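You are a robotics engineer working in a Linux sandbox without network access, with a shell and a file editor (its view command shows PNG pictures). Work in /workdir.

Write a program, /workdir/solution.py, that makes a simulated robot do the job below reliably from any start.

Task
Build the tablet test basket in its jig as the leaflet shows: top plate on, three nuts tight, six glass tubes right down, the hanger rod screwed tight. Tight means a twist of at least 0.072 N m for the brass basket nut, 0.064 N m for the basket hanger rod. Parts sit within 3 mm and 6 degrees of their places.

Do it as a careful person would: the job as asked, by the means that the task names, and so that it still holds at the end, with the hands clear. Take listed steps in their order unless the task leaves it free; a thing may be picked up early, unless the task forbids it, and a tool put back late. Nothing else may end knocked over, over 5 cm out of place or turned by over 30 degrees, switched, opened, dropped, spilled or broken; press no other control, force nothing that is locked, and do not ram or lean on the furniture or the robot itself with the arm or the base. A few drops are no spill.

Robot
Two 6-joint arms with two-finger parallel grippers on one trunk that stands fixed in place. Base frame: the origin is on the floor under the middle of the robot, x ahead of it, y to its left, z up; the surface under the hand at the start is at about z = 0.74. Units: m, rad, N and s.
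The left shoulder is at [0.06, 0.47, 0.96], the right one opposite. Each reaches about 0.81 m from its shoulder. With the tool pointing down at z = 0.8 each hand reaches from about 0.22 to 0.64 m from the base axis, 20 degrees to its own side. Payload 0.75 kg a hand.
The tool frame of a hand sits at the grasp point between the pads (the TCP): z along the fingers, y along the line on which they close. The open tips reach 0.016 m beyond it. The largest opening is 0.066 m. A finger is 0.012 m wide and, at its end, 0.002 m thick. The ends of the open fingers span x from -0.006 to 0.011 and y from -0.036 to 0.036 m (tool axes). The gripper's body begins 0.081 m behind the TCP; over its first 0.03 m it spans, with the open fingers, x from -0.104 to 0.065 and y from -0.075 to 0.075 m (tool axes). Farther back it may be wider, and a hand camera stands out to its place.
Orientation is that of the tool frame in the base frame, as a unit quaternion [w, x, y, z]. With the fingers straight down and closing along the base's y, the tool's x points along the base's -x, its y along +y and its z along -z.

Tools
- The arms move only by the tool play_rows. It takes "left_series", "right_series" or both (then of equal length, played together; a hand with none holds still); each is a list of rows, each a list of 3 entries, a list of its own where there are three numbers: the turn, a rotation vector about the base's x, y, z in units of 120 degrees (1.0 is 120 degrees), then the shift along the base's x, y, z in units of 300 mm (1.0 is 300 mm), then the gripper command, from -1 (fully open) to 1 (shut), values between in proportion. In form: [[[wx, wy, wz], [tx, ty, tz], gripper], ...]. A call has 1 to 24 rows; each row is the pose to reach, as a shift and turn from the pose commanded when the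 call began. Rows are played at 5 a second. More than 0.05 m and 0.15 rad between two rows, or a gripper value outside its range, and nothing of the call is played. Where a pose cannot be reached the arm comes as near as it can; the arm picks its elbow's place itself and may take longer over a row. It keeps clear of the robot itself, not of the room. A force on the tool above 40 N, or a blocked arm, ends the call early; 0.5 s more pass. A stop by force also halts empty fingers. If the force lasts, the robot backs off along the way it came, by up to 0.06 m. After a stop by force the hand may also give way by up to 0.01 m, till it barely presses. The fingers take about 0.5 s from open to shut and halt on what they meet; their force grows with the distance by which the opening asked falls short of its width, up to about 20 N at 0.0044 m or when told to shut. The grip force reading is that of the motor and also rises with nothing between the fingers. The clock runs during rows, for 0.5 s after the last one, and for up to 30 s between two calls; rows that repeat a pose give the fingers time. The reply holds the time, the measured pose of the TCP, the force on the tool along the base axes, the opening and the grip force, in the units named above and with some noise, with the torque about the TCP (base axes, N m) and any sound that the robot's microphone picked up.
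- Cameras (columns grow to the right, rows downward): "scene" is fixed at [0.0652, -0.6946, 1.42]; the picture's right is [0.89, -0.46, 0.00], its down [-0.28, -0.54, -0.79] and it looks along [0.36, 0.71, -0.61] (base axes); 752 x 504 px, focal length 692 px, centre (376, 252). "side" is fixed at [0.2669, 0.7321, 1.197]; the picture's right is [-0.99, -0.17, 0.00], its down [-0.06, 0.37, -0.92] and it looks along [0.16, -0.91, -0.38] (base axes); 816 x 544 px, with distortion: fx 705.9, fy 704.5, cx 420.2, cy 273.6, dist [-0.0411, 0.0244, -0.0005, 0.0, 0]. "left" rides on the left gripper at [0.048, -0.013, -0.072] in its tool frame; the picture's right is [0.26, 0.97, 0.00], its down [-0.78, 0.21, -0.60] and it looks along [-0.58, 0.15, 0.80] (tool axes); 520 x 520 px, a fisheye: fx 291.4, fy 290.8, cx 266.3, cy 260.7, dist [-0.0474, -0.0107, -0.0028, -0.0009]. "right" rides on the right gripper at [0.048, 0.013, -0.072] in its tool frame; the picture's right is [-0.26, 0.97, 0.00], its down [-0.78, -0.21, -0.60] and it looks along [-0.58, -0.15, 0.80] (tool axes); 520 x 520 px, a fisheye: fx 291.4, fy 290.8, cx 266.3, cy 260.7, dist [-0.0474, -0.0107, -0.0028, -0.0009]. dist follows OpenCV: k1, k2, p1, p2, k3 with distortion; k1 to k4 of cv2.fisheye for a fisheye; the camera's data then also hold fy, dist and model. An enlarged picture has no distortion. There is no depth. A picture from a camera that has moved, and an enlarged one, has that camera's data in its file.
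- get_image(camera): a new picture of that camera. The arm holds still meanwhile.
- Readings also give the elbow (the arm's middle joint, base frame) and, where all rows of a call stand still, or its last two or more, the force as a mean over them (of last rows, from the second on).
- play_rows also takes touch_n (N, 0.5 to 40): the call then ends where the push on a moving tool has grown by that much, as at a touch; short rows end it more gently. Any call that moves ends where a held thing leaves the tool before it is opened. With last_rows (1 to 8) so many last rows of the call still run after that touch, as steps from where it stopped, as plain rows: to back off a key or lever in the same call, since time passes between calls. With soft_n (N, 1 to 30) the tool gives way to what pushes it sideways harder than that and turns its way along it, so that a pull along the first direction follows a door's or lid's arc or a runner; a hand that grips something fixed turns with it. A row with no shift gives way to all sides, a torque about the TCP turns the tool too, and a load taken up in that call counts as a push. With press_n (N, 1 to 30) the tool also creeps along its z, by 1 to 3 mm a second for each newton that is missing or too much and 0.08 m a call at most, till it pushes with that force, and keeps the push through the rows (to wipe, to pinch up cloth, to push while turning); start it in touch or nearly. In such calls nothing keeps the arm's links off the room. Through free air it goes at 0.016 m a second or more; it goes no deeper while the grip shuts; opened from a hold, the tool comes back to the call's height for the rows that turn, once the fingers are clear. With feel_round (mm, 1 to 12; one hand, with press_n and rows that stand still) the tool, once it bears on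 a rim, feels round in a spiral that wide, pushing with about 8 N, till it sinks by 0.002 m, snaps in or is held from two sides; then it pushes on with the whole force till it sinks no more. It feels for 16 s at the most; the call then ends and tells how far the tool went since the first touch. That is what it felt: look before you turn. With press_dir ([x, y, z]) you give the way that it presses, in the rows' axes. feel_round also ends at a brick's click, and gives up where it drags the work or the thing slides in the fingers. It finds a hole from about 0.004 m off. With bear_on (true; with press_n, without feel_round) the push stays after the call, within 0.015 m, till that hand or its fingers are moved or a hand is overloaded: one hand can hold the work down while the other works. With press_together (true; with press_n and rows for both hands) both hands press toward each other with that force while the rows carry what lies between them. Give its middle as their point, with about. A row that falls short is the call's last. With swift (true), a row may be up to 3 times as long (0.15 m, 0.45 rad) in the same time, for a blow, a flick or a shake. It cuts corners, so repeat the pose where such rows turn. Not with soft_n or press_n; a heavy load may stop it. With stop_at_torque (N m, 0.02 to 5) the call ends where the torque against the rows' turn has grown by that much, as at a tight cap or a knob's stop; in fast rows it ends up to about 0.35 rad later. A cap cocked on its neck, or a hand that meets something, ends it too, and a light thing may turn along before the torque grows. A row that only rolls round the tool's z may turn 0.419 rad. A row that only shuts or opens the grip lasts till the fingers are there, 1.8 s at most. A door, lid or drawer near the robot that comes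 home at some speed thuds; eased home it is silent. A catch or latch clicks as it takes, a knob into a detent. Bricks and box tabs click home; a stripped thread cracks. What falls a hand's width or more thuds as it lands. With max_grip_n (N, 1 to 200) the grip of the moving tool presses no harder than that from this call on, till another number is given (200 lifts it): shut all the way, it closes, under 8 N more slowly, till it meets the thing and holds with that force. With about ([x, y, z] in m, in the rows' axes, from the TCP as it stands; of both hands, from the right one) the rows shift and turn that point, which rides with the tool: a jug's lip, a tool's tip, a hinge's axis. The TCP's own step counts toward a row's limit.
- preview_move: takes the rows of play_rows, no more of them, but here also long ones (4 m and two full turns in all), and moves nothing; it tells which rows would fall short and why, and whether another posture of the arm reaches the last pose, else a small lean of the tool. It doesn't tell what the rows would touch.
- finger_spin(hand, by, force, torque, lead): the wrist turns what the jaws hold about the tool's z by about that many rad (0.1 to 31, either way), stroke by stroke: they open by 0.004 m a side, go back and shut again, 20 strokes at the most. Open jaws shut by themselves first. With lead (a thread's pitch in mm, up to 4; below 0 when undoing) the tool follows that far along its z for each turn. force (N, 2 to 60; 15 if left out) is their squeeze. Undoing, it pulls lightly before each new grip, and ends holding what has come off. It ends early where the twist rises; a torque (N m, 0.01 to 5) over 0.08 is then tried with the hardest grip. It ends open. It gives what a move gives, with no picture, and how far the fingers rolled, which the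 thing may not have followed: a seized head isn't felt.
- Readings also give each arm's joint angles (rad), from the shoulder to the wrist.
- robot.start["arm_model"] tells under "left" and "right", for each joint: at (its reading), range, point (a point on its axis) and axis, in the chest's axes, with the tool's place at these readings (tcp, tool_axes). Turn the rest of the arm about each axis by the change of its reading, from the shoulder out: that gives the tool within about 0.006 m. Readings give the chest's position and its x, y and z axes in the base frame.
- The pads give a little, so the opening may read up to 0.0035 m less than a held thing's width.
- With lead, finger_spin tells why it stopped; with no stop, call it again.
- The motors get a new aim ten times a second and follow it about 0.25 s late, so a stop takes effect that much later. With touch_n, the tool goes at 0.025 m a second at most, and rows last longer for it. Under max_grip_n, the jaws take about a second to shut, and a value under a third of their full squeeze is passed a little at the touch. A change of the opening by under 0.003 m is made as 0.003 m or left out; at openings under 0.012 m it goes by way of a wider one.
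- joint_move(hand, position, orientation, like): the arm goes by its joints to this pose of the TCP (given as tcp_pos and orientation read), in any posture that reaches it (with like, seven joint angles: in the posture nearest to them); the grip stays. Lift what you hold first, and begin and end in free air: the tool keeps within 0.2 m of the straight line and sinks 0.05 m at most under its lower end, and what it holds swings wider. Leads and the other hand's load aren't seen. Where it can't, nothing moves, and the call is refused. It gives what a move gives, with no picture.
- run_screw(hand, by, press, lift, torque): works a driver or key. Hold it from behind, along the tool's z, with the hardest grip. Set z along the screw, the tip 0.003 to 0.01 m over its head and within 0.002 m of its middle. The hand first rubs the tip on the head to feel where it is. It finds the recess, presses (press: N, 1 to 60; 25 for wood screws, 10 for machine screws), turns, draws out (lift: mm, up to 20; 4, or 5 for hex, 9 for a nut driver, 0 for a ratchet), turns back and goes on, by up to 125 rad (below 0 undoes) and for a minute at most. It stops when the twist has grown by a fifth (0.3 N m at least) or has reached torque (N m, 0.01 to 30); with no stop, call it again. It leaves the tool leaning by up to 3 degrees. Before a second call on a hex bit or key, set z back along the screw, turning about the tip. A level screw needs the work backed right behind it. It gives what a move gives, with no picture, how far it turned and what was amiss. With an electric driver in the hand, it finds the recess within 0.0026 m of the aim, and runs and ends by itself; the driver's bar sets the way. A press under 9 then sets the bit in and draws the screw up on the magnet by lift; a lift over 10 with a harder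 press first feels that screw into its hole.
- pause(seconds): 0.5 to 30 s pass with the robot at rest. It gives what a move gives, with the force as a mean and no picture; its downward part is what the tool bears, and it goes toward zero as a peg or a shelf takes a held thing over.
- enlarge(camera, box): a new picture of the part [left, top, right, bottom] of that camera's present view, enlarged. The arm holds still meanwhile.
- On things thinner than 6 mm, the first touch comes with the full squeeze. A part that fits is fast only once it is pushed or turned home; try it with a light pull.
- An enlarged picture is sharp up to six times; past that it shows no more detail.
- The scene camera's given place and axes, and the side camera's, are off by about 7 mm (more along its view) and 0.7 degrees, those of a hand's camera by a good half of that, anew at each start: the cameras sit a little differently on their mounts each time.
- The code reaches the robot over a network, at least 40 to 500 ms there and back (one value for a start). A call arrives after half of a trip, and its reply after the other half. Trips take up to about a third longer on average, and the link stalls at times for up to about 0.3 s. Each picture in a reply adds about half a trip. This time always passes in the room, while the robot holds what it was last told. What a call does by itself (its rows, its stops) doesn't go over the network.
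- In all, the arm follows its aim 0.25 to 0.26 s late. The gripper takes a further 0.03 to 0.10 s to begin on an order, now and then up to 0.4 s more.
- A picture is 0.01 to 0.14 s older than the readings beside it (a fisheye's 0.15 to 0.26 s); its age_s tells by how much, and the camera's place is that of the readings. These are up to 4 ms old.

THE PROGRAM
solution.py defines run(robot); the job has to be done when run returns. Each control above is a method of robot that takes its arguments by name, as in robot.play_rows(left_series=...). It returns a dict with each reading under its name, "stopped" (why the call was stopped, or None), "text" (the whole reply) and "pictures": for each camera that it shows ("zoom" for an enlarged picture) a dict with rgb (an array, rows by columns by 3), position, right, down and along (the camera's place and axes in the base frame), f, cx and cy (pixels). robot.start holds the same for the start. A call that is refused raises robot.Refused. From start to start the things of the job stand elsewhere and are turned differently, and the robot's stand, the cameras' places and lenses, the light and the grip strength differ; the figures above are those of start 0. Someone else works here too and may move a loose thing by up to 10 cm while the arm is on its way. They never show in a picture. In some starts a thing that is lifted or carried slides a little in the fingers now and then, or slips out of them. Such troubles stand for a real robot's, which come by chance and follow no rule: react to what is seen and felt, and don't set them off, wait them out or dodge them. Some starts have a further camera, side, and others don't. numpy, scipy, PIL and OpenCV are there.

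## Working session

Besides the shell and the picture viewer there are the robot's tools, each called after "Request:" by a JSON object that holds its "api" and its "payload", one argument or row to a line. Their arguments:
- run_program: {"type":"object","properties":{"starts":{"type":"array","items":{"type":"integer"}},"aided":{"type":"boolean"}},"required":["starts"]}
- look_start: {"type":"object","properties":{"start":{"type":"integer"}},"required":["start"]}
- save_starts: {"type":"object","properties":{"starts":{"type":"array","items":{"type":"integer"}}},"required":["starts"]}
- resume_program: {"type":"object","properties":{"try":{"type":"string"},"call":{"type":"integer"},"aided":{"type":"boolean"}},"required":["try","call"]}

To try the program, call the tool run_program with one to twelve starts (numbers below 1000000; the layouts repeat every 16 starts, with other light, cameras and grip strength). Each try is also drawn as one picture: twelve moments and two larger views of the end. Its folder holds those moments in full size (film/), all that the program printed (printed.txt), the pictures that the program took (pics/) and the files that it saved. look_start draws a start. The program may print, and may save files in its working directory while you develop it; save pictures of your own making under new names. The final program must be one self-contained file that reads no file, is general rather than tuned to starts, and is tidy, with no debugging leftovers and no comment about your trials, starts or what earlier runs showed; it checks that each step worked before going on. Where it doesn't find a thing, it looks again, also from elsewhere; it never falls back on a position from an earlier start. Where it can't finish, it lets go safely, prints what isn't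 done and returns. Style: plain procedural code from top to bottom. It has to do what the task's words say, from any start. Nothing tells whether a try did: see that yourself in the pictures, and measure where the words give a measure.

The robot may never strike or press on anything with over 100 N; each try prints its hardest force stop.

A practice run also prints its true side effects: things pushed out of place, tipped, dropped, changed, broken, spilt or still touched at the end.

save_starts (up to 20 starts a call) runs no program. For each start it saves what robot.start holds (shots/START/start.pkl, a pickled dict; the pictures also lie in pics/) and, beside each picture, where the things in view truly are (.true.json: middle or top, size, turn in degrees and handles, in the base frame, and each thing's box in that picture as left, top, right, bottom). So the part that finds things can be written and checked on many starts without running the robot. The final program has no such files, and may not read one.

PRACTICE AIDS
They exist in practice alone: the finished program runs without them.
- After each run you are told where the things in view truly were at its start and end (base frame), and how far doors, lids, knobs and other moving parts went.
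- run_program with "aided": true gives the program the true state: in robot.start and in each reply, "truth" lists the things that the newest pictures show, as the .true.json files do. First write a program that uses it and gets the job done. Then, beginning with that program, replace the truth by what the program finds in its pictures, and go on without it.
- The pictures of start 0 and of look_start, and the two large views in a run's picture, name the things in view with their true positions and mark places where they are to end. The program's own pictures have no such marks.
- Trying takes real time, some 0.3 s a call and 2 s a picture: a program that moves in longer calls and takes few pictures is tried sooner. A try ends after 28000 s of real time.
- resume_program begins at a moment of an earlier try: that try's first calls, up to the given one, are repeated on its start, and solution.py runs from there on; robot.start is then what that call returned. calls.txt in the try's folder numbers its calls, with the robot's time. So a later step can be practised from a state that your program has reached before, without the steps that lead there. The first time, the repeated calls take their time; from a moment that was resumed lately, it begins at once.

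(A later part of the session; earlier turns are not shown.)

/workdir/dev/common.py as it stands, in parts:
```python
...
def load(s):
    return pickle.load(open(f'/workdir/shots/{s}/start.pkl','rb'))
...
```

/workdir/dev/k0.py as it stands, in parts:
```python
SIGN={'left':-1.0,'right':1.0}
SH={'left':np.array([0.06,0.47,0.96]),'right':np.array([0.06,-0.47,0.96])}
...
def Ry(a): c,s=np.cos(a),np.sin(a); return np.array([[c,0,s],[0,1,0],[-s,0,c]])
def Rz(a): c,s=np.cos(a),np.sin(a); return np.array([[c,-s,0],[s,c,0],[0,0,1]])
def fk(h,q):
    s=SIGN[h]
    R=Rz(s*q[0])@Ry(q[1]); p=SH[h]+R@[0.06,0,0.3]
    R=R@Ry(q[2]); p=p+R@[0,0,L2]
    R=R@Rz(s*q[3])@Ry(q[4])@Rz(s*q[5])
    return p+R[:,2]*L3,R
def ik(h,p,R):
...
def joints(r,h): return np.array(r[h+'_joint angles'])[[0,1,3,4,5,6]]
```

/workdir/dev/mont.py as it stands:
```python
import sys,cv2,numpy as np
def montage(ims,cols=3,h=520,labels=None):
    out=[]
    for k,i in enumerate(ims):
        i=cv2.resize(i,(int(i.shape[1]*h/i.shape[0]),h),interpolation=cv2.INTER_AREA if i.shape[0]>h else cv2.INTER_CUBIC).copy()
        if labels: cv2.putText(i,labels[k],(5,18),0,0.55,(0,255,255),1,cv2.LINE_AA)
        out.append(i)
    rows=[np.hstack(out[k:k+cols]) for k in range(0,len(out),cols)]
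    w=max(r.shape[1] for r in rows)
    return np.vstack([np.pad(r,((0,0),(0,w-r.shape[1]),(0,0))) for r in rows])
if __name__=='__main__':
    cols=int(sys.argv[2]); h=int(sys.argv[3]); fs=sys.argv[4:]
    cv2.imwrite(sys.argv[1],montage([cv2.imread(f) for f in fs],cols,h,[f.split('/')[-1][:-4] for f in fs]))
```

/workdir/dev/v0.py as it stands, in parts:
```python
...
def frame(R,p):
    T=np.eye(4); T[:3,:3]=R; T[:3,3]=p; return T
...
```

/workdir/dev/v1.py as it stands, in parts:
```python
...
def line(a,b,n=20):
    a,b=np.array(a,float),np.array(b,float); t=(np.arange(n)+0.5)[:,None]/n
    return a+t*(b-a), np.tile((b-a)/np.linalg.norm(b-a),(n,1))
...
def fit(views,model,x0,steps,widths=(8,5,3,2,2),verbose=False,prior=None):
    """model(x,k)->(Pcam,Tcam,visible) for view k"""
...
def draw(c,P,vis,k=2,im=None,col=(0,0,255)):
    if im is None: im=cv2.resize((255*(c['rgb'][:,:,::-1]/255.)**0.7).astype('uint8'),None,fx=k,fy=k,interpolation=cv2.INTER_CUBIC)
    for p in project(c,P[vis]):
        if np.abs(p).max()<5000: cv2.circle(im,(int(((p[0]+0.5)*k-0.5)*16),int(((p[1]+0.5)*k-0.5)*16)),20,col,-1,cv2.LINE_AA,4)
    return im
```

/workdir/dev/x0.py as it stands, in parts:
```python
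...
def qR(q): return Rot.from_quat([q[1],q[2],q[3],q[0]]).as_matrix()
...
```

View /workdir/dev/m.png

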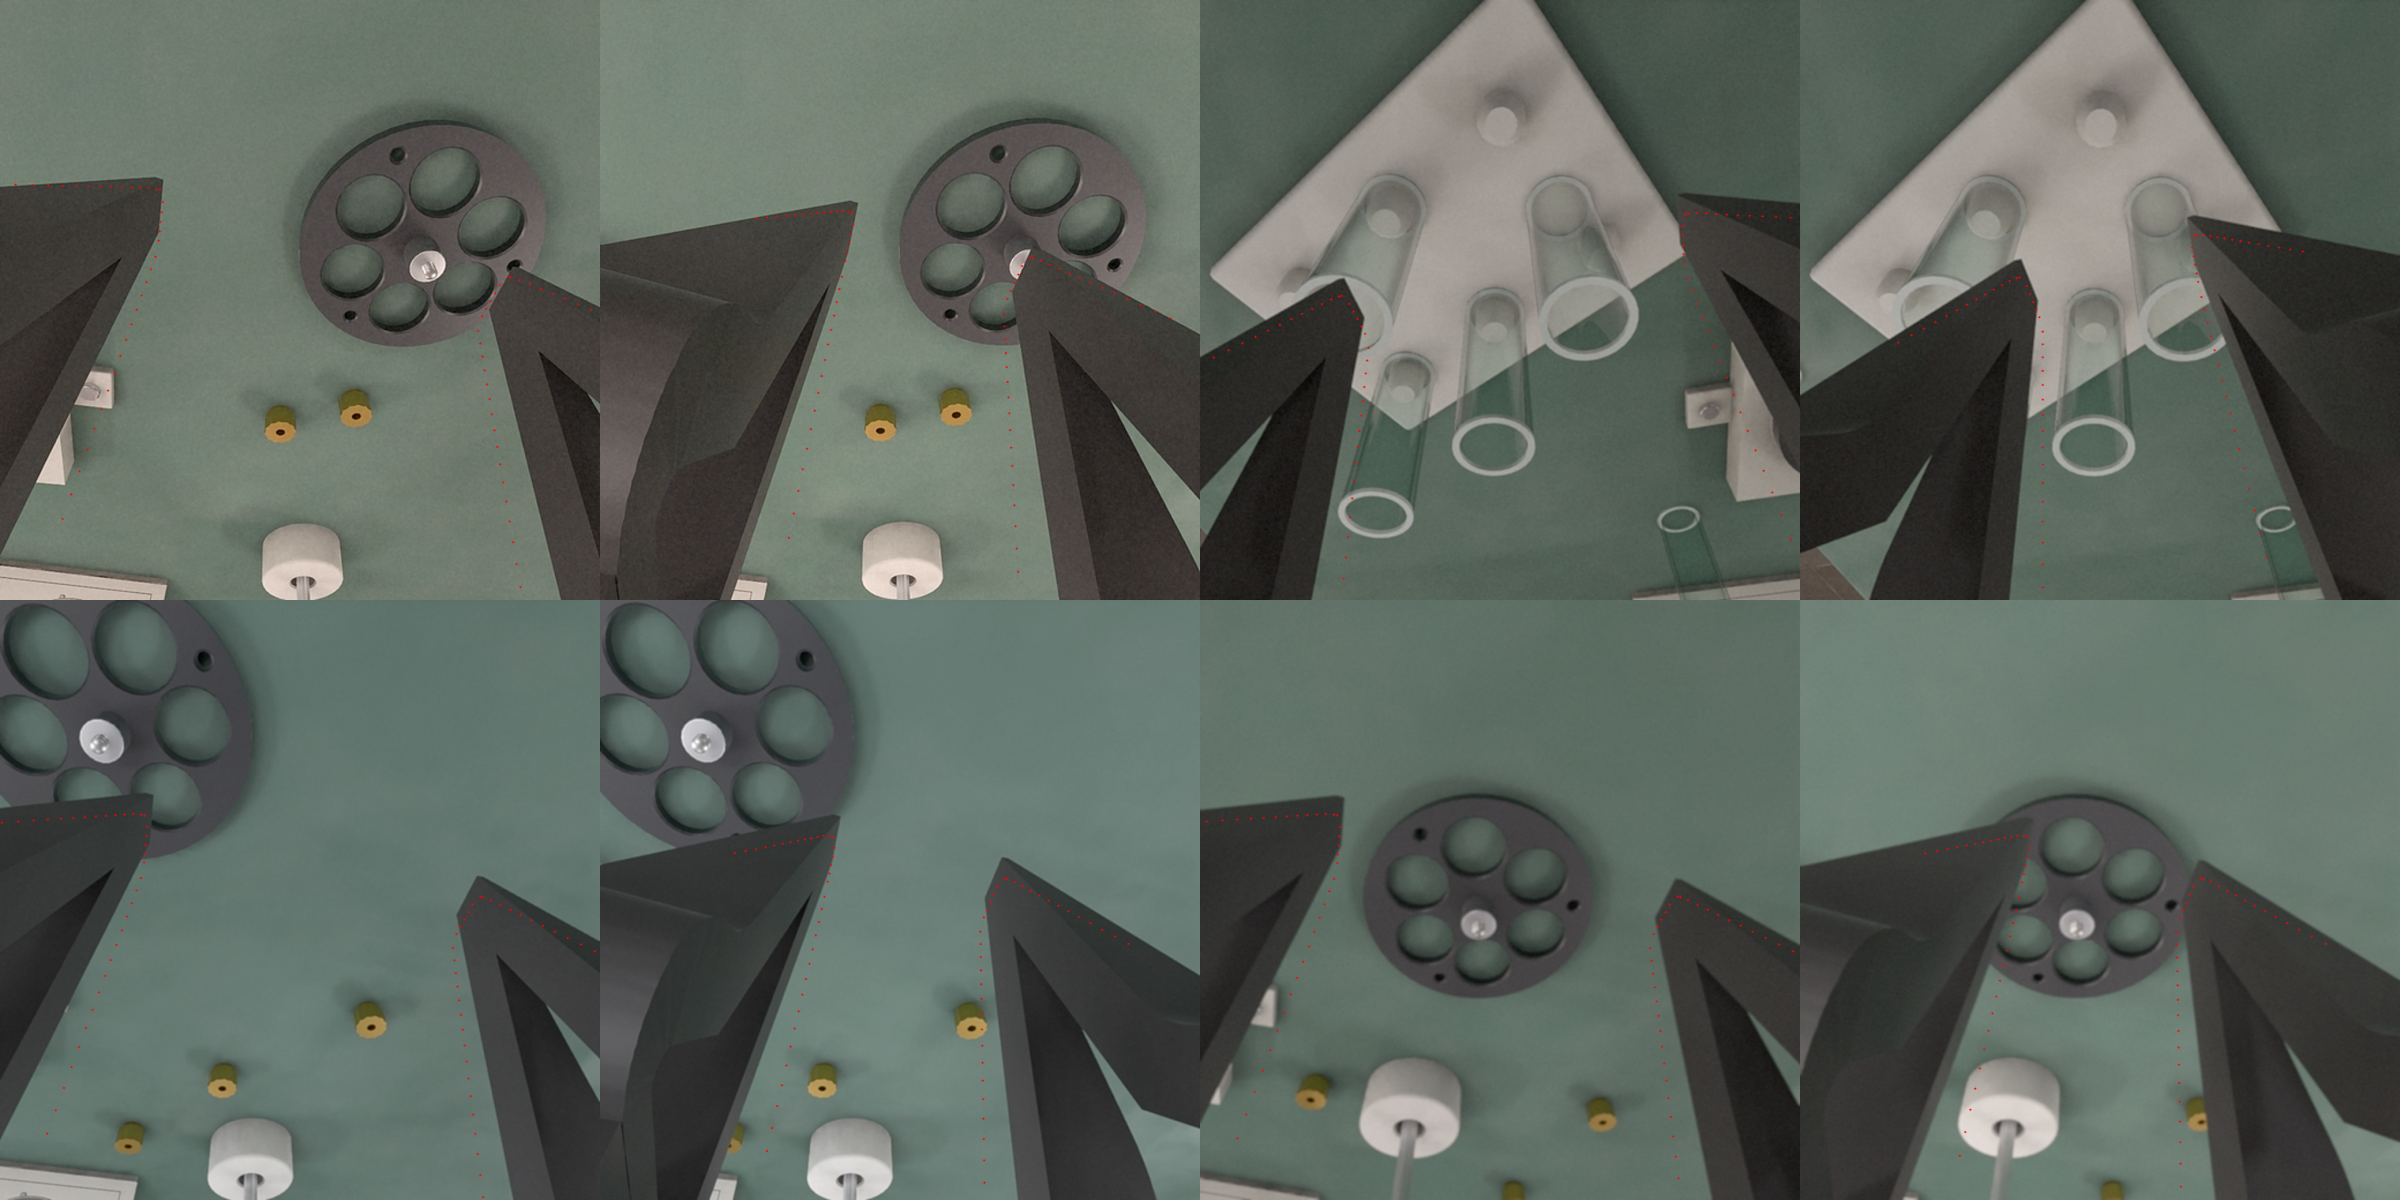

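```bash
cd /workdir/dev; cat > f3.py <<'EOF'
from g2 import *
import pickle,sys
from mont import montage
np.set_printoptions(precision=3,suppress=True,linewidth=200)
res=pickle.load(open('fin.pkl','rb'))
def fingers(w,g,eye):
    xa,xb,ka,kb,t,ky,gap,zb,yi=g; zt=0.016; E=[]; V=[]
    for s in(1,-1):
        y=s*(w/2+gap); near=s*eye[1]>0
        E+=[line((xa,y,zt),(xa-ka*0.06,y+s*yi*0.06,zt-0.06),20),line((xb,y+s*t,zb),(xb+kb*0.03,y+s*(t+ky*0.03),zb-0.03),14),line((xa+.002,y,zt),(xb-.002,y,zb),5)]
        seen=s*eye[1]<w/2-0.002
        V+=[seen]*20+[True]*14+[seen]*5
    return np.vstack([e[0] for e in E]),np.vstack([e[1] for e in E]),np.array(V)
g0=[-0.004,0.010,0.15,0.22,0.002,0.35,0,0.016,0]
views=[];meta=[]
for i,(s,(h,M,M2,fin)) in enumerate(res.items()):
    for c,w in fin[1::2][:3]: views.append(c); meta.append((i,M2,w))
def mount(x,i,M2): return frame(rv(x[9+6*i:12+6*i]),[0,0,0])@frame(M2[:3,:3],[0,0,0])+np.pad((M2[:3,3]+x[12+6*i:15+6*i])[:,None],((0,1),(3,0)))
def model(x,k):
    i,M2,w=meta[k]; M=mount(x,i,M2); T=inv(M); P,D,V=fingers(w,x[:9],M[:3,3]); return app(T,P),D@T[:3,:3].T,V
x=np.r_[g0,np.zeros(24)]
gs=[.001,.001,.03,.03,1e-6,.03,.001,1e-6,.01]
x,r,obs,sd=fit(views,model,x,gs+([1e-6]*3+[1e-4]*3)*4,widths=(25,18,12,8,6,4),verbose=True)
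x,r,obs,sd=fit(views,model,x,gs+([1e-4]*3+[2e-4]*3)*4,widths=(6,4,3,2,2,2),verbose=True)
print(x[:9]*1e3,sd[:9]*1e3)
for i,(s,(h,M,M2,fin)) in enumerate(res.items()): print(s,np.degrees(x[9+6*i:12+6*i]),x[12+6*i:15+6*i]*1e3,mount(x,i,M2)[:3,3]*1e3)
ims=[]
for k in range(len(views)):
    P,_,V=model(x,k); ims.append(draw(views[k],P,V))
cv2.imwrite('m.png',montage(ims[0::3]+ims[2::3],4,600))
EOF
python f3.py
```

```text
25 824 0.443 0.69
18 807 0.248 0.84
12 803 0.22 0.88
8 805 0.21 0.89
6 805 0.208 0.89
4 805 0.193 0.89
6 805 0.191 0.91
4 803 0.181 0.91
3 803 0.158 0.9
2 799 0.138 0.9
2 799 0.139 0.9
2 799 0.139 0.9
[ -1.42    8.36  355.183 202.624   2.    434.953  -0.041  16.     98.137] [0.101 0.097 1.271 1.45  0.001 3.613 0.017 0.001 0.513]
1 [-0.024 -0.005  0.025] [ 0.086 -0.095  0.936] [ 44.282 -17.919 -71.813]
7 [-0.021 -0.001  0.024] [-0.01  -0.24  -2.561] [ 50.196  11.518 -75.512]
11 [ 0.005  0.001 -0.002] [-0.041  0.118 -3.948] [ 50.504 -15.037 -77.888]
4 [-0.011  0.004  0.015] [-0.041  0.145 -2.541] [ 50.067 -14.222 -75.676]
```

View /workdir/dev/m.png

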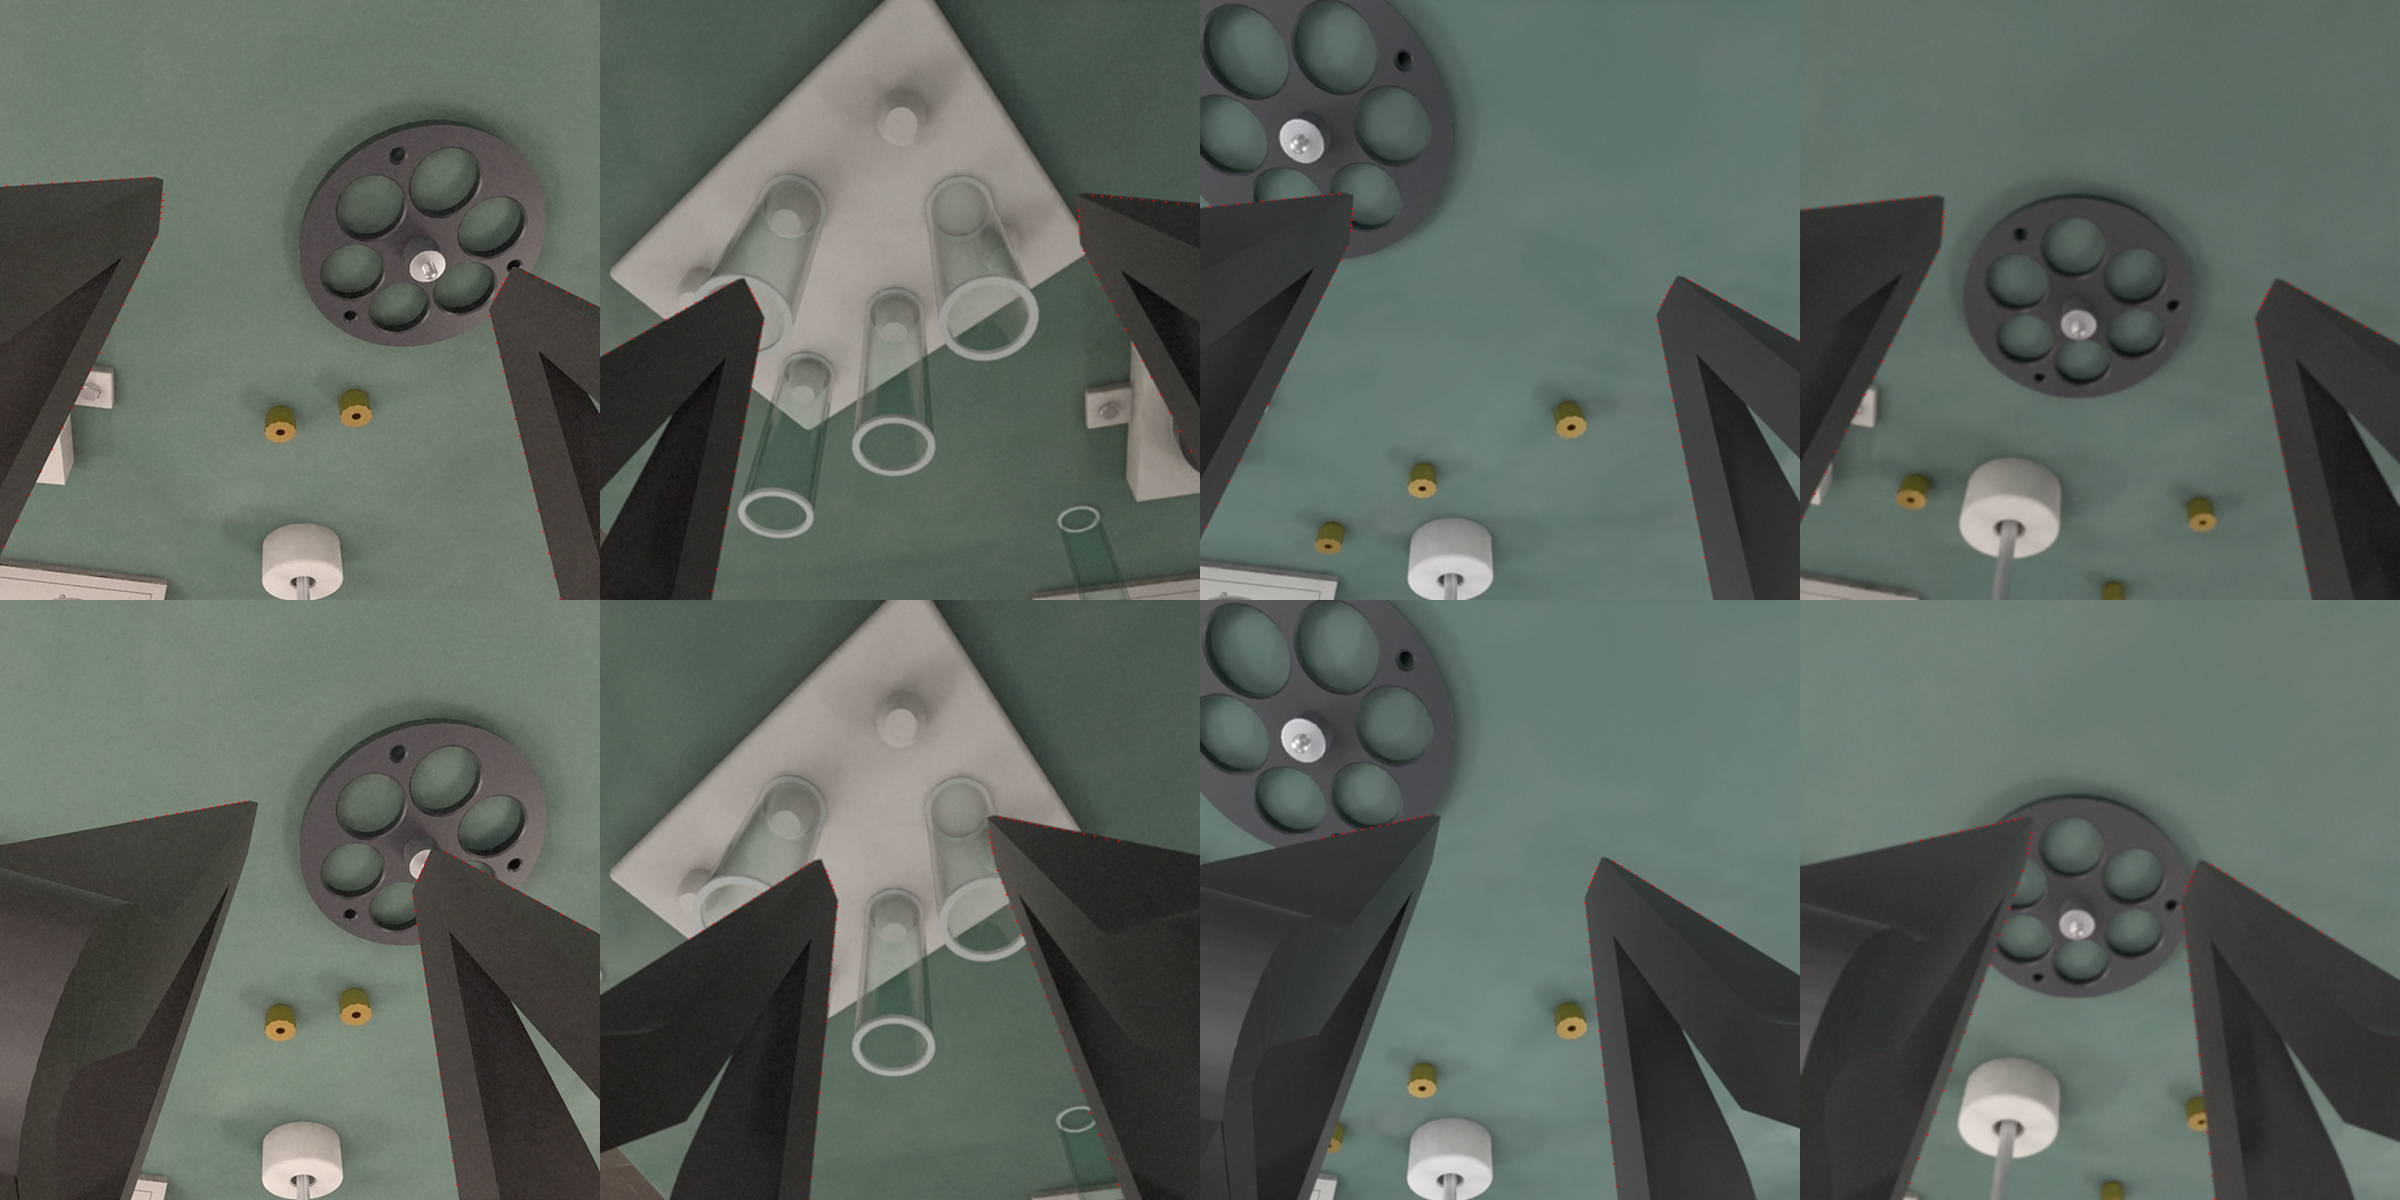

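```bash
cd /workdir/dev; cat t.py | head -80; cat ../runs/006_start5/printed.txt | head -70 | cut -c1-220
```

```text
import numpy as np, pickle, time
from scipy.spatial.transform import Rotation as Rot
LOG=[]
S={}
def qR(q): return Rot.from_quat([q[1],q[2],q[3],q[0]]).as_matrix()
def down(yaw=0.0): return Rot.from_rotvec([0,0,yaw]).as_matrix()@np.diag([-1.,1,-1])
def call(robot,name,tag='',**kw):
    t=time.time()
    r=getattr(robot,name)(**kw)
    LOG.append((name,tag,kw,r,time.time()-t,{h:(S[h]['p'].copy(),S[h]['R'].copy()) for h in ('left','right')}))
    if 'left_tcp_pos' in r: S['r']=r
    if r['stopped']: print('STOP',name,tag,r['stopped'])
    return r
def init(robot):
    S['r']=robot.start
    for h in ('left','right'):
        S[h]={'p':np.array(robot.start[h+'_tcp_pos']),'R':qR(robot.start[h+'_orientation']),'g':-1.0}
def goto(robot,h,p=None,R=None,g=None,step=0.03,hold=1,tag='',**kw):
    a=S[h]
    p=a['p'] if p is None else np.array(p,float); R=a['R'] if R is None else R
    if g is not None: a['g']=g
    dp=p-a['p']; w=Rot.from_matrix(R@a['R'].T).as_rotvec()
    n=int(max(1,np.ceil(np.linalg.norm(dp)/step),np.ceil(np.linalg.norm(w)/0.13)))
    k=0
    while k<n:
        m=min(n-k,22)
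        rows=[[(w*(i+1)/n/np.radians(120)).tolist(),(dp*(i+1)/n/0.3).tolist(),a['g']] for i in range(m)]
        k+=m
        if k==n: rows+=[rows[-1]]*hold
        a['p']=a['p']+dp*m/n; a['R']=Rot.from_rotvec(w*m/n).as_matrix()@a['R']
        r=call(robot,'play_rows',tag,**{h+'_series':rows},**kw)
    return r
def show(h,r,tag=''):
    a=S[h]
    e=np.array(r[h+'_tcp_pos'])-a['p']; w=Rot.from_matrix(qR(r[h+'_orientation'])@a['R'].T).as_rotvec()
    print(tag,'t',r['time'],'cmd',a['p'].round(4),'err mm',(e*1e3).round(1),'deg',np.degrees(w).round(2),'F',r[h+'_wrist_force'],'w',r[h+'_width'],r[h+'_grasp_force'])
def dump(robot):
    pickle.dump((robot.start,LOG),open('log.pkl','wb'))
SIGN={'left':-1.0,'right':1.0}
SH={'left':np.array([0.06,0.47,0.96]),'right':np.array([0.06,-0.47,0.96])}
L1=np.hypot(0.06,0.3); A1=np.arctan2(0.06,0.3); L2=0.3; L3=0.1997
def Rx(a): c,s=np.cos(a),np.sin(a); return np.array([[1,0,0],[0,c,-s],[0,s,c]])
def Ry(a): c,s=np.cos(a),np.sin(a); return np.array([[c,0,s],[0,1,0],[-s,0,c]])
def Rz(a): c,s=np.cos(a),np.sin(a); return np.array([[c,-s,0],[s,c,0],[0,0,1]])
def fk(h,q):
    s=SIGN[h]
    R=Rz(s*q[0])@Ry(q[1]); p=SH[h]+R@[0.06,0,0.3]
    R=R@Ry(q[2]); p=p+R@[0,0,L2]
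    R=R@Rz(s*q[3])@Ry(q[4])@Rz(s*q[5])
    return p+R[:,2]*L3,R
def ik(h,p,R):
    s=SIGN[h]; w=p-R[:,2]*L3-SH[h]
    a=np.arctan2(w[1],w[0]); r=np.hypot(w[0],w[1]); d=np.linalg.norm(w)
    c=(d*d-L1*L1-L2*L2)/(2*L1*L2)
    if c>1: return None
    b=np.arccos(c)
    q1=np.arctan2(r,w[2])-np.arctan2(L2*np.sin(b),L1+L2*np.cos(b))-A1; q2=b+A1
    M=(Rz(a)@Ry(q1+q2)).T@R
    return np.array([s*a,q1,q2,s*np.arctan2(M[1,2],M[0,2]),np.arccos(M[2,2]),s*np.arctan2(M[2,1],-M[2,0])])
def joints(r,h): return np.array(r[h+'_joint angles'])[[0,1,3,4,5,6]]
np.set_printoptions(precision=1,suppress=True,linewidth=200)
for s in (5,12):
    st,LOG=pickle.load(open(f'../runs/005_start{s}/log.pkl','rb'))
    prev={}
    for name,tag,kw,r,dt,cmd in LOG:
        if 'left_tcp_pos' not in r: continue
        h=kw.get('hand') or ('right' if 'right_series' in kw else 'left')
        qc=ik(h,*cmd[h]); q=joints(r,h)
        if qc is None: continue
        d=qc-prev.get(h,qc); prev[h]=qc
        if tag in('sweep','pause') or s==5: print(h[0],tag[:5].ljust(5),'dq',(d*1e3).round(0),'\t err',(q-qc)*1e3, '\t q',q[1:3]*57.3, round(dt,1))
time: 1.2
left_tcp_pos: [0.4173, 0.1543, 0.9748]
left_orientation: [0.034, 0.338, 0.941, -0.013]
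left_wrist_force: [-4.6, 3.4, -1.3]
left_torque: [0.09, 0.1, 0.02]
left_width: 0.0659
left_grasp_force: 0.0
left_joint angles: [0.724, 0.375, 0.0, 1.34, 0.0, 1.353, 0.033]
left_elbow: [0.1843, 0.361, 1.2171]
right_tcp_pos: [0.3503, -0.0533, 0.9922]
right_orientation: [-0.003, -0.002, 1.0, -0.006]
right_wrist_force: [-1.0, -2.3, -1.4]
right_torque: [0.05, 0.01, 0.02]
right_width: 0.0659
right_grasp_force: 0.0
right_joint angles: [0.963, 0.564, 0.0, 0.972, -0.002, 1.618, 0.958]
right_elbow: [0.18, -0.297, 1.1821]
chest position: [0.0002, -0.0001, 0.9599]
chest axes: [[1.0, 0.0, 0.0], [0.0, 1.0, 0.0], [0.0, 0.0, 1.0]]
pause 2.2 [-1.9  3.5 -5.6] [-3.8  7.4  7.2  0.9  9.7  4.7] [-2.2, 2.5, -0.7]
pause 3.3 [-1.8  3.3 -5.5] [-3.8  7.4  6.2  0.9  7.7  4.7] [-3.1, 2.0, -0.2]
pause 4.3 [-1.7  3.1 -5.5] [-3.8  7.4  6.2  0.9  7.7  4.7] [-2.8, 3.1, -1.0]
pause 5.4 [-1.6  3.  -5.5] [-3.8  7.4  6.2  0.9  7.7  4.7] [-2.2, 2.4, -1.0]
pause 6.5 [-1.7  2.7 -5.4] [-3.8  7.4  6.2  0.9  7.7  4.7] [-2.2, 1.7, -0.8]
pause 7.5 [-1.7  2.6 -5.4] [-1.8  9.4  4.2  0.9  7.7  4.7] [-3.2, 2.1, 0.9]
pause3 11.1 [-1.5  2.2 -5.6] [-1.8  9.4  4.2  0.9  7.7  4.7] [-1.9, 2.1, 0.4]
pause3 14.6 [-1.4  2.2 -6. ] [-1.8 10.4  2.2  0.9  6.7  4.7] [-1.2, 1.6, 0.5]
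pause3 18.2 [-1.3  2.  -6.2] [-1.8 10.4  2.2  0.9  6.7  4.7] [-1.7, 1.1, 0.5]
still 18.9 [-1.3  2.  -6.3] [-1.8 10.4  2.2  0.9  6.7  4.7] [-0.2, 1.9, 1.2]
still 19.7 [-1.3  1.9 -6.3] [-1.8 10.4  2.2  0.9  6.7  4.7] [-1.7, 1.2, 0.3]
still 20.5 [-1.3  1.9 -6.4] [-1.8 10.4  2.2  0.9  6.7  4.7] [-1.0, 1.0, 1.1]
still 21.2 [-1.2  1.9 -6.4] [-1.8 10.4  2.2  0.9  6.7  4.7] [-1.0, 1.1, 0.6]
still 22.0 [-1.2  1.9 -6.5] [-1.8 10.4  2.2  0.9  6.7  4.7] [-0.4, 0.7, 0.0]
still 22.8 [-1.1  1.7 -6.5] [-1.8 12.4  2.2  0.9  6.7  4.7] [0.1, 1.2, -0.1]
step0 23.6 [-1.6  1.7 -6.5] [-1.1 11.   4.3  0.8  6.   5.4] [-1.3, 0.7, 1.3]
step0 24.3 [-2.1  1.6 -6.5] [-0.4  9.7  6.4  0.7  5.3  6.2] [-2.8, 3.1, -0.9]
step0 25.1 [-2.3  1.3 -6.6] [ 0.4 10.4  6.5  0.6  4.5  6.9] [-4.5, 3.9, -2.3]
step0 25.9 [-2.1  0.8 -6.7] [ 1.1 11.   5.6  0.6  3.8  4.6] [-5.0, 4.0, -2.3]
step0 26.6 [-2.5  0.7 -6.6] [1.8 9.7 5.7 0.5 3.  5.4] [-4.7, 3.7, -2.0]
step0 27.4 [-2.8  0.7 -6.5] [2.5 8.3 7.8 0.4 2.3 6.1] [-4.0, 4.1, -1.1]
step0 28.2 [-3.5  0.7 -6. ] [3.2 7.  7.9 0.3 4.5 6.8] [-5.2, 5.0, -1.4]
step0 28.9 [-2.7  0.5 -6.1] [1.9 8.6 5.  0.3 3.8 5.5] [-3.9, 5.0, -1.6]
step0 29.7 [-3.   0.4 -5.9] [2.6 7.3 7.1 0.2 3.  6.3] [-3.7, 4.1, -1.5]
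step0 30.5 [-2.8  1.  -6. ] [2.4 5.9 7.2 0.1 2.3 5. ] [-5.4, 4.6, -2.1]
step0 31.2 [-3.1  0.9 -5.9] [3.1 6.6 9.3 0.  1.5 5.7] [-5.5, 3.9, -2.4]
step0 32.0 [-3.2  1.4 -6.3] [ 1.8  5.2 11.5 -0.   2.7  4.4] [-4.2, 4.0, -0.9]
step0 32.8 [-3.6  1.3 -6.2] [ 2.5  5.8 12.6 -0.1  1.9  5.1] [-4.4, 3.5, -1.7]
step0 33.5 [-3.4  1.8 -6.1] [ 1.2  4.5 14.7 -0.2  1.2  4.9] [-4.6, 2.5, -1.7]
step1 34.3 [-3.3  1.2 -6. ] [ 2.   5.7 10.9 -0.3  1.9  5.7] [-5.2, 4.3, -1.1]
step1 35.1 [-3.2  0.6 -6.1] [ 2.8  7.9  9.  -0.3  2.5  6.5] [-5.4, 4.5, -1.1]
step1 35.8 [-3.1  0.1 -6.1] [ 3.6  9.   7.2 -0.4  3.2  7.3] [-3.1, 3.1, -1.4]
step1 36.6 [-2.5  0.2 -6.3] [ 2.4 10.2  3.3 -0.5  5.9  6.2] [-4.9, 3.0, -1.5]
step1 37.4 [-2.   0.2 -6.3] [ 2.2 11.4  1.4 -0.6  6.5  5. ] [-2.6, 2.2, -1.6]
step1 38.1 [-1.3  0.6 -6.1] [ 1.  12.6 -0.4 -0.7  7.2  3.8] [0.3, -1.3, 1.1]
step1 38.9 [-1.3  0.2 -6.3] [ 1.9 13.8 -2.2 -0.8  7.9  4.6] [-0.8, -0.5, 0.8]
step1 39.7 [-1.   0.2 -6.3] [ 0.7 14.9 -4.1 -0.8  8.5  4.5] [-0.4, -0.8, 0.0]
step1 40.4 [-1.  -0.2 -6.5] [ 1.5 16.1 -3.9 -0.9  9.2  5.3] [1.0, -2.3, 2.6]
step1 41.2 [-1.2 -0.5 -6.8] [ 2.3 17.3 -5.7 -1.   9.8  6.1] [2.3, -2.3, 2.1]
step1 42.0 [-1.  -0.8 -7.1] [ 3.1 18.5 -7.6 -1.1 10.5  7. ] [2.1, -1.9, 1.1]
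step1 42.7 [-1.1 -1.1 -7.3] [ 3.9 19.6 -7.4 -1.2 11.1  7.8] [1.4, -1.1, 1.5]
step1 43.5 [-1.  -0.8 -8.3] [ 2.8 20.8 -6.2 -1.3  9.8  6.6] [2.4, -2.6, 1.6]
step1 44.3 [-1.  -1.2 -8.5] [ 3.6 22.  -8.  -1.3 10.4  7.5] [2.5, -1.5, 2.1]
step2 45.0 [-0.8 -1.2 -7.5] [ 3.6 21.  -9.2 -1.3  9.6  5.5] [1.6, -2.4, 0.5]
step2 45.8 [-1.2 -1.  -7.8] [ 3.6 20.  -6.4 -1.3  8.8  5.5] [1.4, -1.8, 2.1]
step2 46.6 [-1.6 -0.5 -8.5] [ 3.6 19.  -2.5 -1.3  6.   5.5] [2.8, -2.0, 2.4]
step2 47.4 [-0.7  0.1 -6.9] [ 2.6 17.9 -5.6 -1.3  9.1  3.4] [1.7, -2.1, 2.3]
step2 48.1 [-1.   0.3 -7.5] [ 2.6 16.7 -1.6 -1.3  6.2  3.4] [1.6, -2.6, 2.7]
step2 48.9 [-0.9  0.3 -5.9] [ 0.6 15.6 -5.5 -1.3 10.3  3.4] [2.2, -2.6, 1.2]
step2 49.6 [-0.9  0.3 -5.1] [ 0.6 14.4 -4.4 -1.3  9.4  3.4] [2.5, -1.7, 1.7]
step2 50.4 [-0.7  0.2 -3.8] [ 0.6 13.1 -8.2 -1.3 12.5  3.4] [1.0, -2.7, 1.9]
```

```bash
cd /workdir/dev; cat > fr.py <<'EOF'
exec(open('x0.py').read()); exec(open('k0.py').read())
np.set_printoptions(precision=1,suppress=True,linewidth=200)
def lev(h,q):
    p,R=fk(h,q); s=SIGN[h]; A=Rz(s*q[0]); e=Ry(q[1])@[0.06,0,0.3]; f=Ry(q[1]+q[2])@[0,0,0.3]; z=A.T@R[:,2]
    ax=Ry(q[1]+q[2])@Rz(s*q[3])@[0,1,0]; a3=Ry(q[1]+q[2])@[0,0,s]
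    return e[0],f[0],z[0],np.cross(z,[0,0,-1])@a3,np.cross(z,[0,0,-1])@ax
rows=[]
for d in ('005_start5','005_start7','005_start12','007_start1','007_start7','007_start4','007_start11'):
    st,LOG=pickle.load(open(f'../runs/{d}/log.pkl','rb')); prev={}
    for name,tag,kw,r,dt,cmd in LOG:
        if 'left_tcp_pos' not in r: continue
        h=kw.get('hand') or ('right' if 'right_series' in kw else 'left')
        qc=ik(h,*cmd[h]); q=ik(h,np.array(r[h+'_tcp_pos']),qR(r[h+'_orientation']))
        if qc is None or q is None: continue
        dq=q-prev.get(h,q); prev[h]=q
        if name=='play_rows' and tag not in('sweep',) and abs(q-qc).max()<0.1:
            rs=kw[h+'_series']; hold=sum(x==rs[-1] for x in rs)-1
            rows.append((d+h[0],hold,dq,q-qc,lev(h,q),q))
for j in range(6):
    print('joint',j)
    for key in sorted(set(r[0] for r in rows)):
        R=[r for r in rows if r[0]==key and abs(r[2][j])>0.05]
        if len(R)<8: continue
        sg=np.array([np.sign(r[2][j]) for r in R]); e=np.array([r[3][j] for r in R])*1e3; L=np.array([r[4] for r in R])
        g={0:0*sg,1:L[:,0]*1.6+L[:,1]+0.07*L[:,2],2:L[:,1]+0.07*L[:,2],3:L[:,3],4:L[:,4],5:0*sg}[j]
        A=np.c_[g,-sg] if j in(1,2) else np.c_[g,-sg,1+0*g]
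        c=np.linalg.lstsq(A,e,rcond=None)[0]; print(key,len(R),c,'rms',(e-A@c).std().round(1),'hold',R[0][1])
        if j==1 and key in('005_start5l','005_start12r'): print(np.c_[g*100,sg,e][np.argsort(g)].T)
EOF
python fr.py
```

```text
joint 0
005_start12l 11 [0.  5.1 1.5] rms 3.8 hold 1
005_start12r 14 [ 0.   1.8 -0.8] rms 1.8 hold 1
005_start5l 15 [ 0.   2.  -0.5] rms 3.2 hold 1
005_start5r 11 [0.  3.5 1.2] rms 4.3 hold 1
005_start7l 16 [0.  2.9 0.1] rms 2.6 hold 1
005_start7r 13 [0.  2.4 1.1] rms 2.6 hold 1
joint 1
005_start12l 12 [38.3 23.3] rms 3.0 hold 1
005_start12r 14 [33.1 18.8] rms 6.2 hold 1
[[22.2 39.3 43.  50.2 55.6 56.6 57.9 61.1 62.2 66.3 70.5 71.1 71.8 73. ]
 [-1.  -1.  -1.  -1.  -1.  -1.  -1.   1.  -1.   1.   1.   1.   1.   1. ]
 [25.4 31.1 32.  41.1 36.2 21.7 41.8  1.7 48.8 12.6  4.9  2.2  4.5 -1.9]]
005_start5l 13 [41.4 17.7] rms 5.8 hold 1
[[22.  22.1 34.4 44.3 45.9 47.8 49.6 53.  54.2 55.7 56.2 57.3 70.2]
 [-1.  -1.  -1.  -1.  -1.  -1.   1.   1.   1.   1.   1.   1.   1. ]
 [23.1 23.4 23.6 36.7 43.5 42.3  4.4  9.6  2.8  6.2 -8.6  5.3 17.3]]
005_start5r 11 [32.6 17. ] rms 7.7 hold 1
005_start7l 16 [37.  21.4] rms 4.1 hold 1
005_start7r 13 [38.3 20.3] rms 5.0 hold 1
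joint 2
005_start12l 15 [26.2 10. ] rms 8.1 hold 1
005_start12r 14 [25.5  9.7] rms 6.7 hold 1
005_start5l 15 [21.4  6.2] rms 9.8 hold 1
005_start5r 14 [35.7  4.3] rms 12.6 hold 1
005_start7l 16 [29.6  9.5] rms 5.7 hold 1
005_start7r 13 [22.3 10. ] rms 5.1 hold 1
joint 3
005_start12l 12 [1.  2.9 0. ] rms 2.3 hold 1
005_start12r 12 [33.4  1.2  1.4] rms 4.0 hold 1
005_start5l 12 [19.4  0.3  0.4] rms 2.9 hold 1
005_start5r 11 [ 7.7  3.5 -0.8] rms 2.6 hold 1
005_start7l 12 [15.1  0.7  1.2] rms 3.0 hold 1
005_start7r 11 [-11.1   3.6  -2.7] rms 3.5 hold 1
joint 4
005_start12l 15 [71.4 -2.2 -8.4] rms 3.5 hold 1
005_start12r 14 [17.2  3.2 -2.6] rms 6.1 hold 1
005_start5l 16 [18.6  1.8 -2.5] rms 6.3 hold 1
005_start5r 14 [-9.1  2.1  1.2] rms 6.2 hold 1
005_start7l 15 [25.8  1.9 -5.7] rms 3.5 hold 1
005_start7r 14 [18.3 -0.  -3.2] rms 4.9 hold 1
joint 5
005_start12l 16 [0.  5.4 0.2] rms 2.3 hold 1
005_start12r 14 [ 0.   2.5 -2. ] rms 5.7 hold 1
005_start5l 16 [ 0.   5.3 -0.1] rms 4.8 hold 1
005_start5r 15 [0.  2.4 0.5] rms 5.7 hold 1
005_start7l 16 [ 0.   4.9 -0.5] rms 3.4 hold 1
005_start7r 14 [0.  5.2 0.4] rms 5.6 hold 1
007_start11l 10 [ 0.   2.3 -0.3] rms 2.5 hold 0
007_start1l 10 [ 0.   5.1 -0.8] rms 2.0 hold 0
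007_start4l 10 [0.  4.3 0.7] rms 2.1 hold 0
007_start7r 10 [0.  4.1 0.1] rms 2.0 hold 0
```

```bash
cd /workdir/dev; cat > kin.py <<'EOF'
exec(open('x0.py').read()); exec(open('k0.py').read())
from scipy.optimize import least_squares
np.set_printoptions(precision=3,suppress=True,linewidth=200)
def fk2(h,q,x):
    s=SIGN[h]; q=q+np.r_[x[6:12]]
    R=Rz(s*q[0])@Ry(q[1]); p=SH[h]+x[12:15]+R@[0.06+x[0],x[4],0.3+x[1]]
    R=R@Ry(q[2]); p=p+R@[0,0,L2+x[2]]
    R=R@Rz(s*q[3])@Ry(q[4])@Rz(s*q[5])
    return p+R@[x[5],x[15],L3+x[3]],R
for d in ('005_start5','005_start7','005_start12'):
  st,LOG=pickle.load(open(f'../runs/{d}/log.pkl','rb'))
  for h in ('left','right'):
    D=[(joints(r,h),np.array(r[h+'_tcp_pos']),qR(r[h+'_orientation'])) for name,tag,kw,r,dt,cmd in LOG if 'left_tcp_pos' in r and (kw.get('hand')==h or h+'_series' in kw)]
    def f(x,pr=True):
        o=[]
        for q,p,R in D:
            p2,R2=fk2(h,q,x); o.append(np.r_[p2-p,0.25*Rot.from_matrix(R2@R.T).as_rotvec()]*1e3)
        return np.r_[np.ravel(o),x*np.r_[[200]*6,[50]*6,[200]*4]] if pr else np.array(o)
    x=least_squares(f,np.zeros(16)).x
    print(d,h,len(D),'raw mean',f(0*x,0).mean(0),'sd',f(0*x,0).std(0),'\n   fit',f(x,0).std(0),(x*1e3).round(1))
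print(st['arm_model']['left'])
EOF
python kin.py
```

```text
005_start5 left 49 raw mean [ 0.285 -0.201 -0.109  0.196  0.094 -0.232] sd [0.275 0.298 0.422 0.27  0.294 0.269] 
   fit [0.261 0.301 0.419 0.27  0.298 0.264] [-0.2  0.1 -0.1 -0.2 -0.   0.1 -0.2 -0.4  0.6  0.2 -1.   0.7 -0.1 -0.1 -0.3  0.1]
005_start5 right 16 raw mean [ 0.277  0.155 -0.158 -0.057  0.151  0.118] sd [0.407 0.29  0.352 0.395 0.363 0.306] 
   fit [0.35  0.263 0.33  0.366 0.347 0.287] [-0.3  0.5  0.2  0.1 -0.  -0.1  1.  -1.5  0.5 -0.8  0.5  1.7  0.1 -0.5 -0.9  0.1]
005_start7 left 49 raw mean [ 0.254 -0.248 -0.063  0.089  0.109 -0.209] sd [0.32  0.221 0.362 0.277 0.273 0.244] 
   fit [0.288 0.219 0.303 0.277 0.271 0.244] [-0.4 -0.6 -0.  -0.6  0.8  0.   0.2 -1.1  0.4 -0.2  0.1  1.1 -0.2 -0.9 -0.6  0.1]
005_start7 right 16 raw mean [ 0.121  0.203 -0.09  -0.211  0.034  0.211] sd [0.356 0.213 0.325 0.278 0.323 0.244] 
   fit [0.322 0.216 0.285 0.259 0.302 0.239] [ 0.1  0.6 -0.3  0.3  0.1  0.   1.  -0.5 -0.2  0.4 -0.2  1.8  0.2 -0.6 -0.5 -0.2]
005_start12 left 49 raw mean [ 0.228 -0.192 -0.148  0.117  0.168 -0.12 ] sd [0.3   0.254 0.342 0.298 0.305 0.326] 
   fit [0.278 0.241 0.33  0.297 0.306 0.323] [-0.1 -0.2 -0.6 -0.1  0.3 -0.   0.8 -1.1 -0.7 -0.2  1.   1.3  0.2 -0.4 -0.7  0.2]
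005_start12 right 16 raw mean [ 0.364  0.247 -0.028  0.004 -0.015  0.077] sd [0.255 0.191 0.408 0.227 0.293 0.267] 
   fit [0.216 0.171 0.377 0.226 0.288 0.267] [-0.2  0.2 -0.  -0.   0.4 -0.2  0.  -0.5  0.6  0.2 -0.1  0.2  0.  -0.5 -0.3  0.1]
{'at': [0.89256, 0.23073, 0.00017, 1.44077, 0.00227, 1.48283, 0.89099], 'range': [[-3.05433, 3.05433], [-1.81514, 1.22173], [0.0, 0.0], [0.03491, 3.10669], [-3.05433, 3.05433], [-1.8326, 2.19911], [-3.05433, 3.05433]], 'point': [[0.06, 0.47, -0.048], [0.06, 0.47, 0.0], [0.06, 0.47, 0.0], [0.1394, 0.3714, 0.2784], [0.2643, 0.2165, 0.2583], [0.3267, 0.139, 0.2483], [0.3257, 0.1399, 0.1436]], 'axis': [[0.0, 0.0, -1.0], [0.7787, 0.6274, 0.0], [0.0, 0.0, 0.0], [0.7787, 0.6274, 0.0], [-0.6243, 0.7747, 0.1004], [0.7785, 0.6276, -0.0022], [0.0097, -0.0085, 0.9999]], 'slides': [False, False, False, False, False, False, False], 'tcp': [0.3248, 0.1407, 0.0486], 'tool_axes': [[-1.0, 0.0005, 0.0089], [0.0006, 1.0, 0.0085], [-0.0089, 0.0085, -0.9999]]}
```

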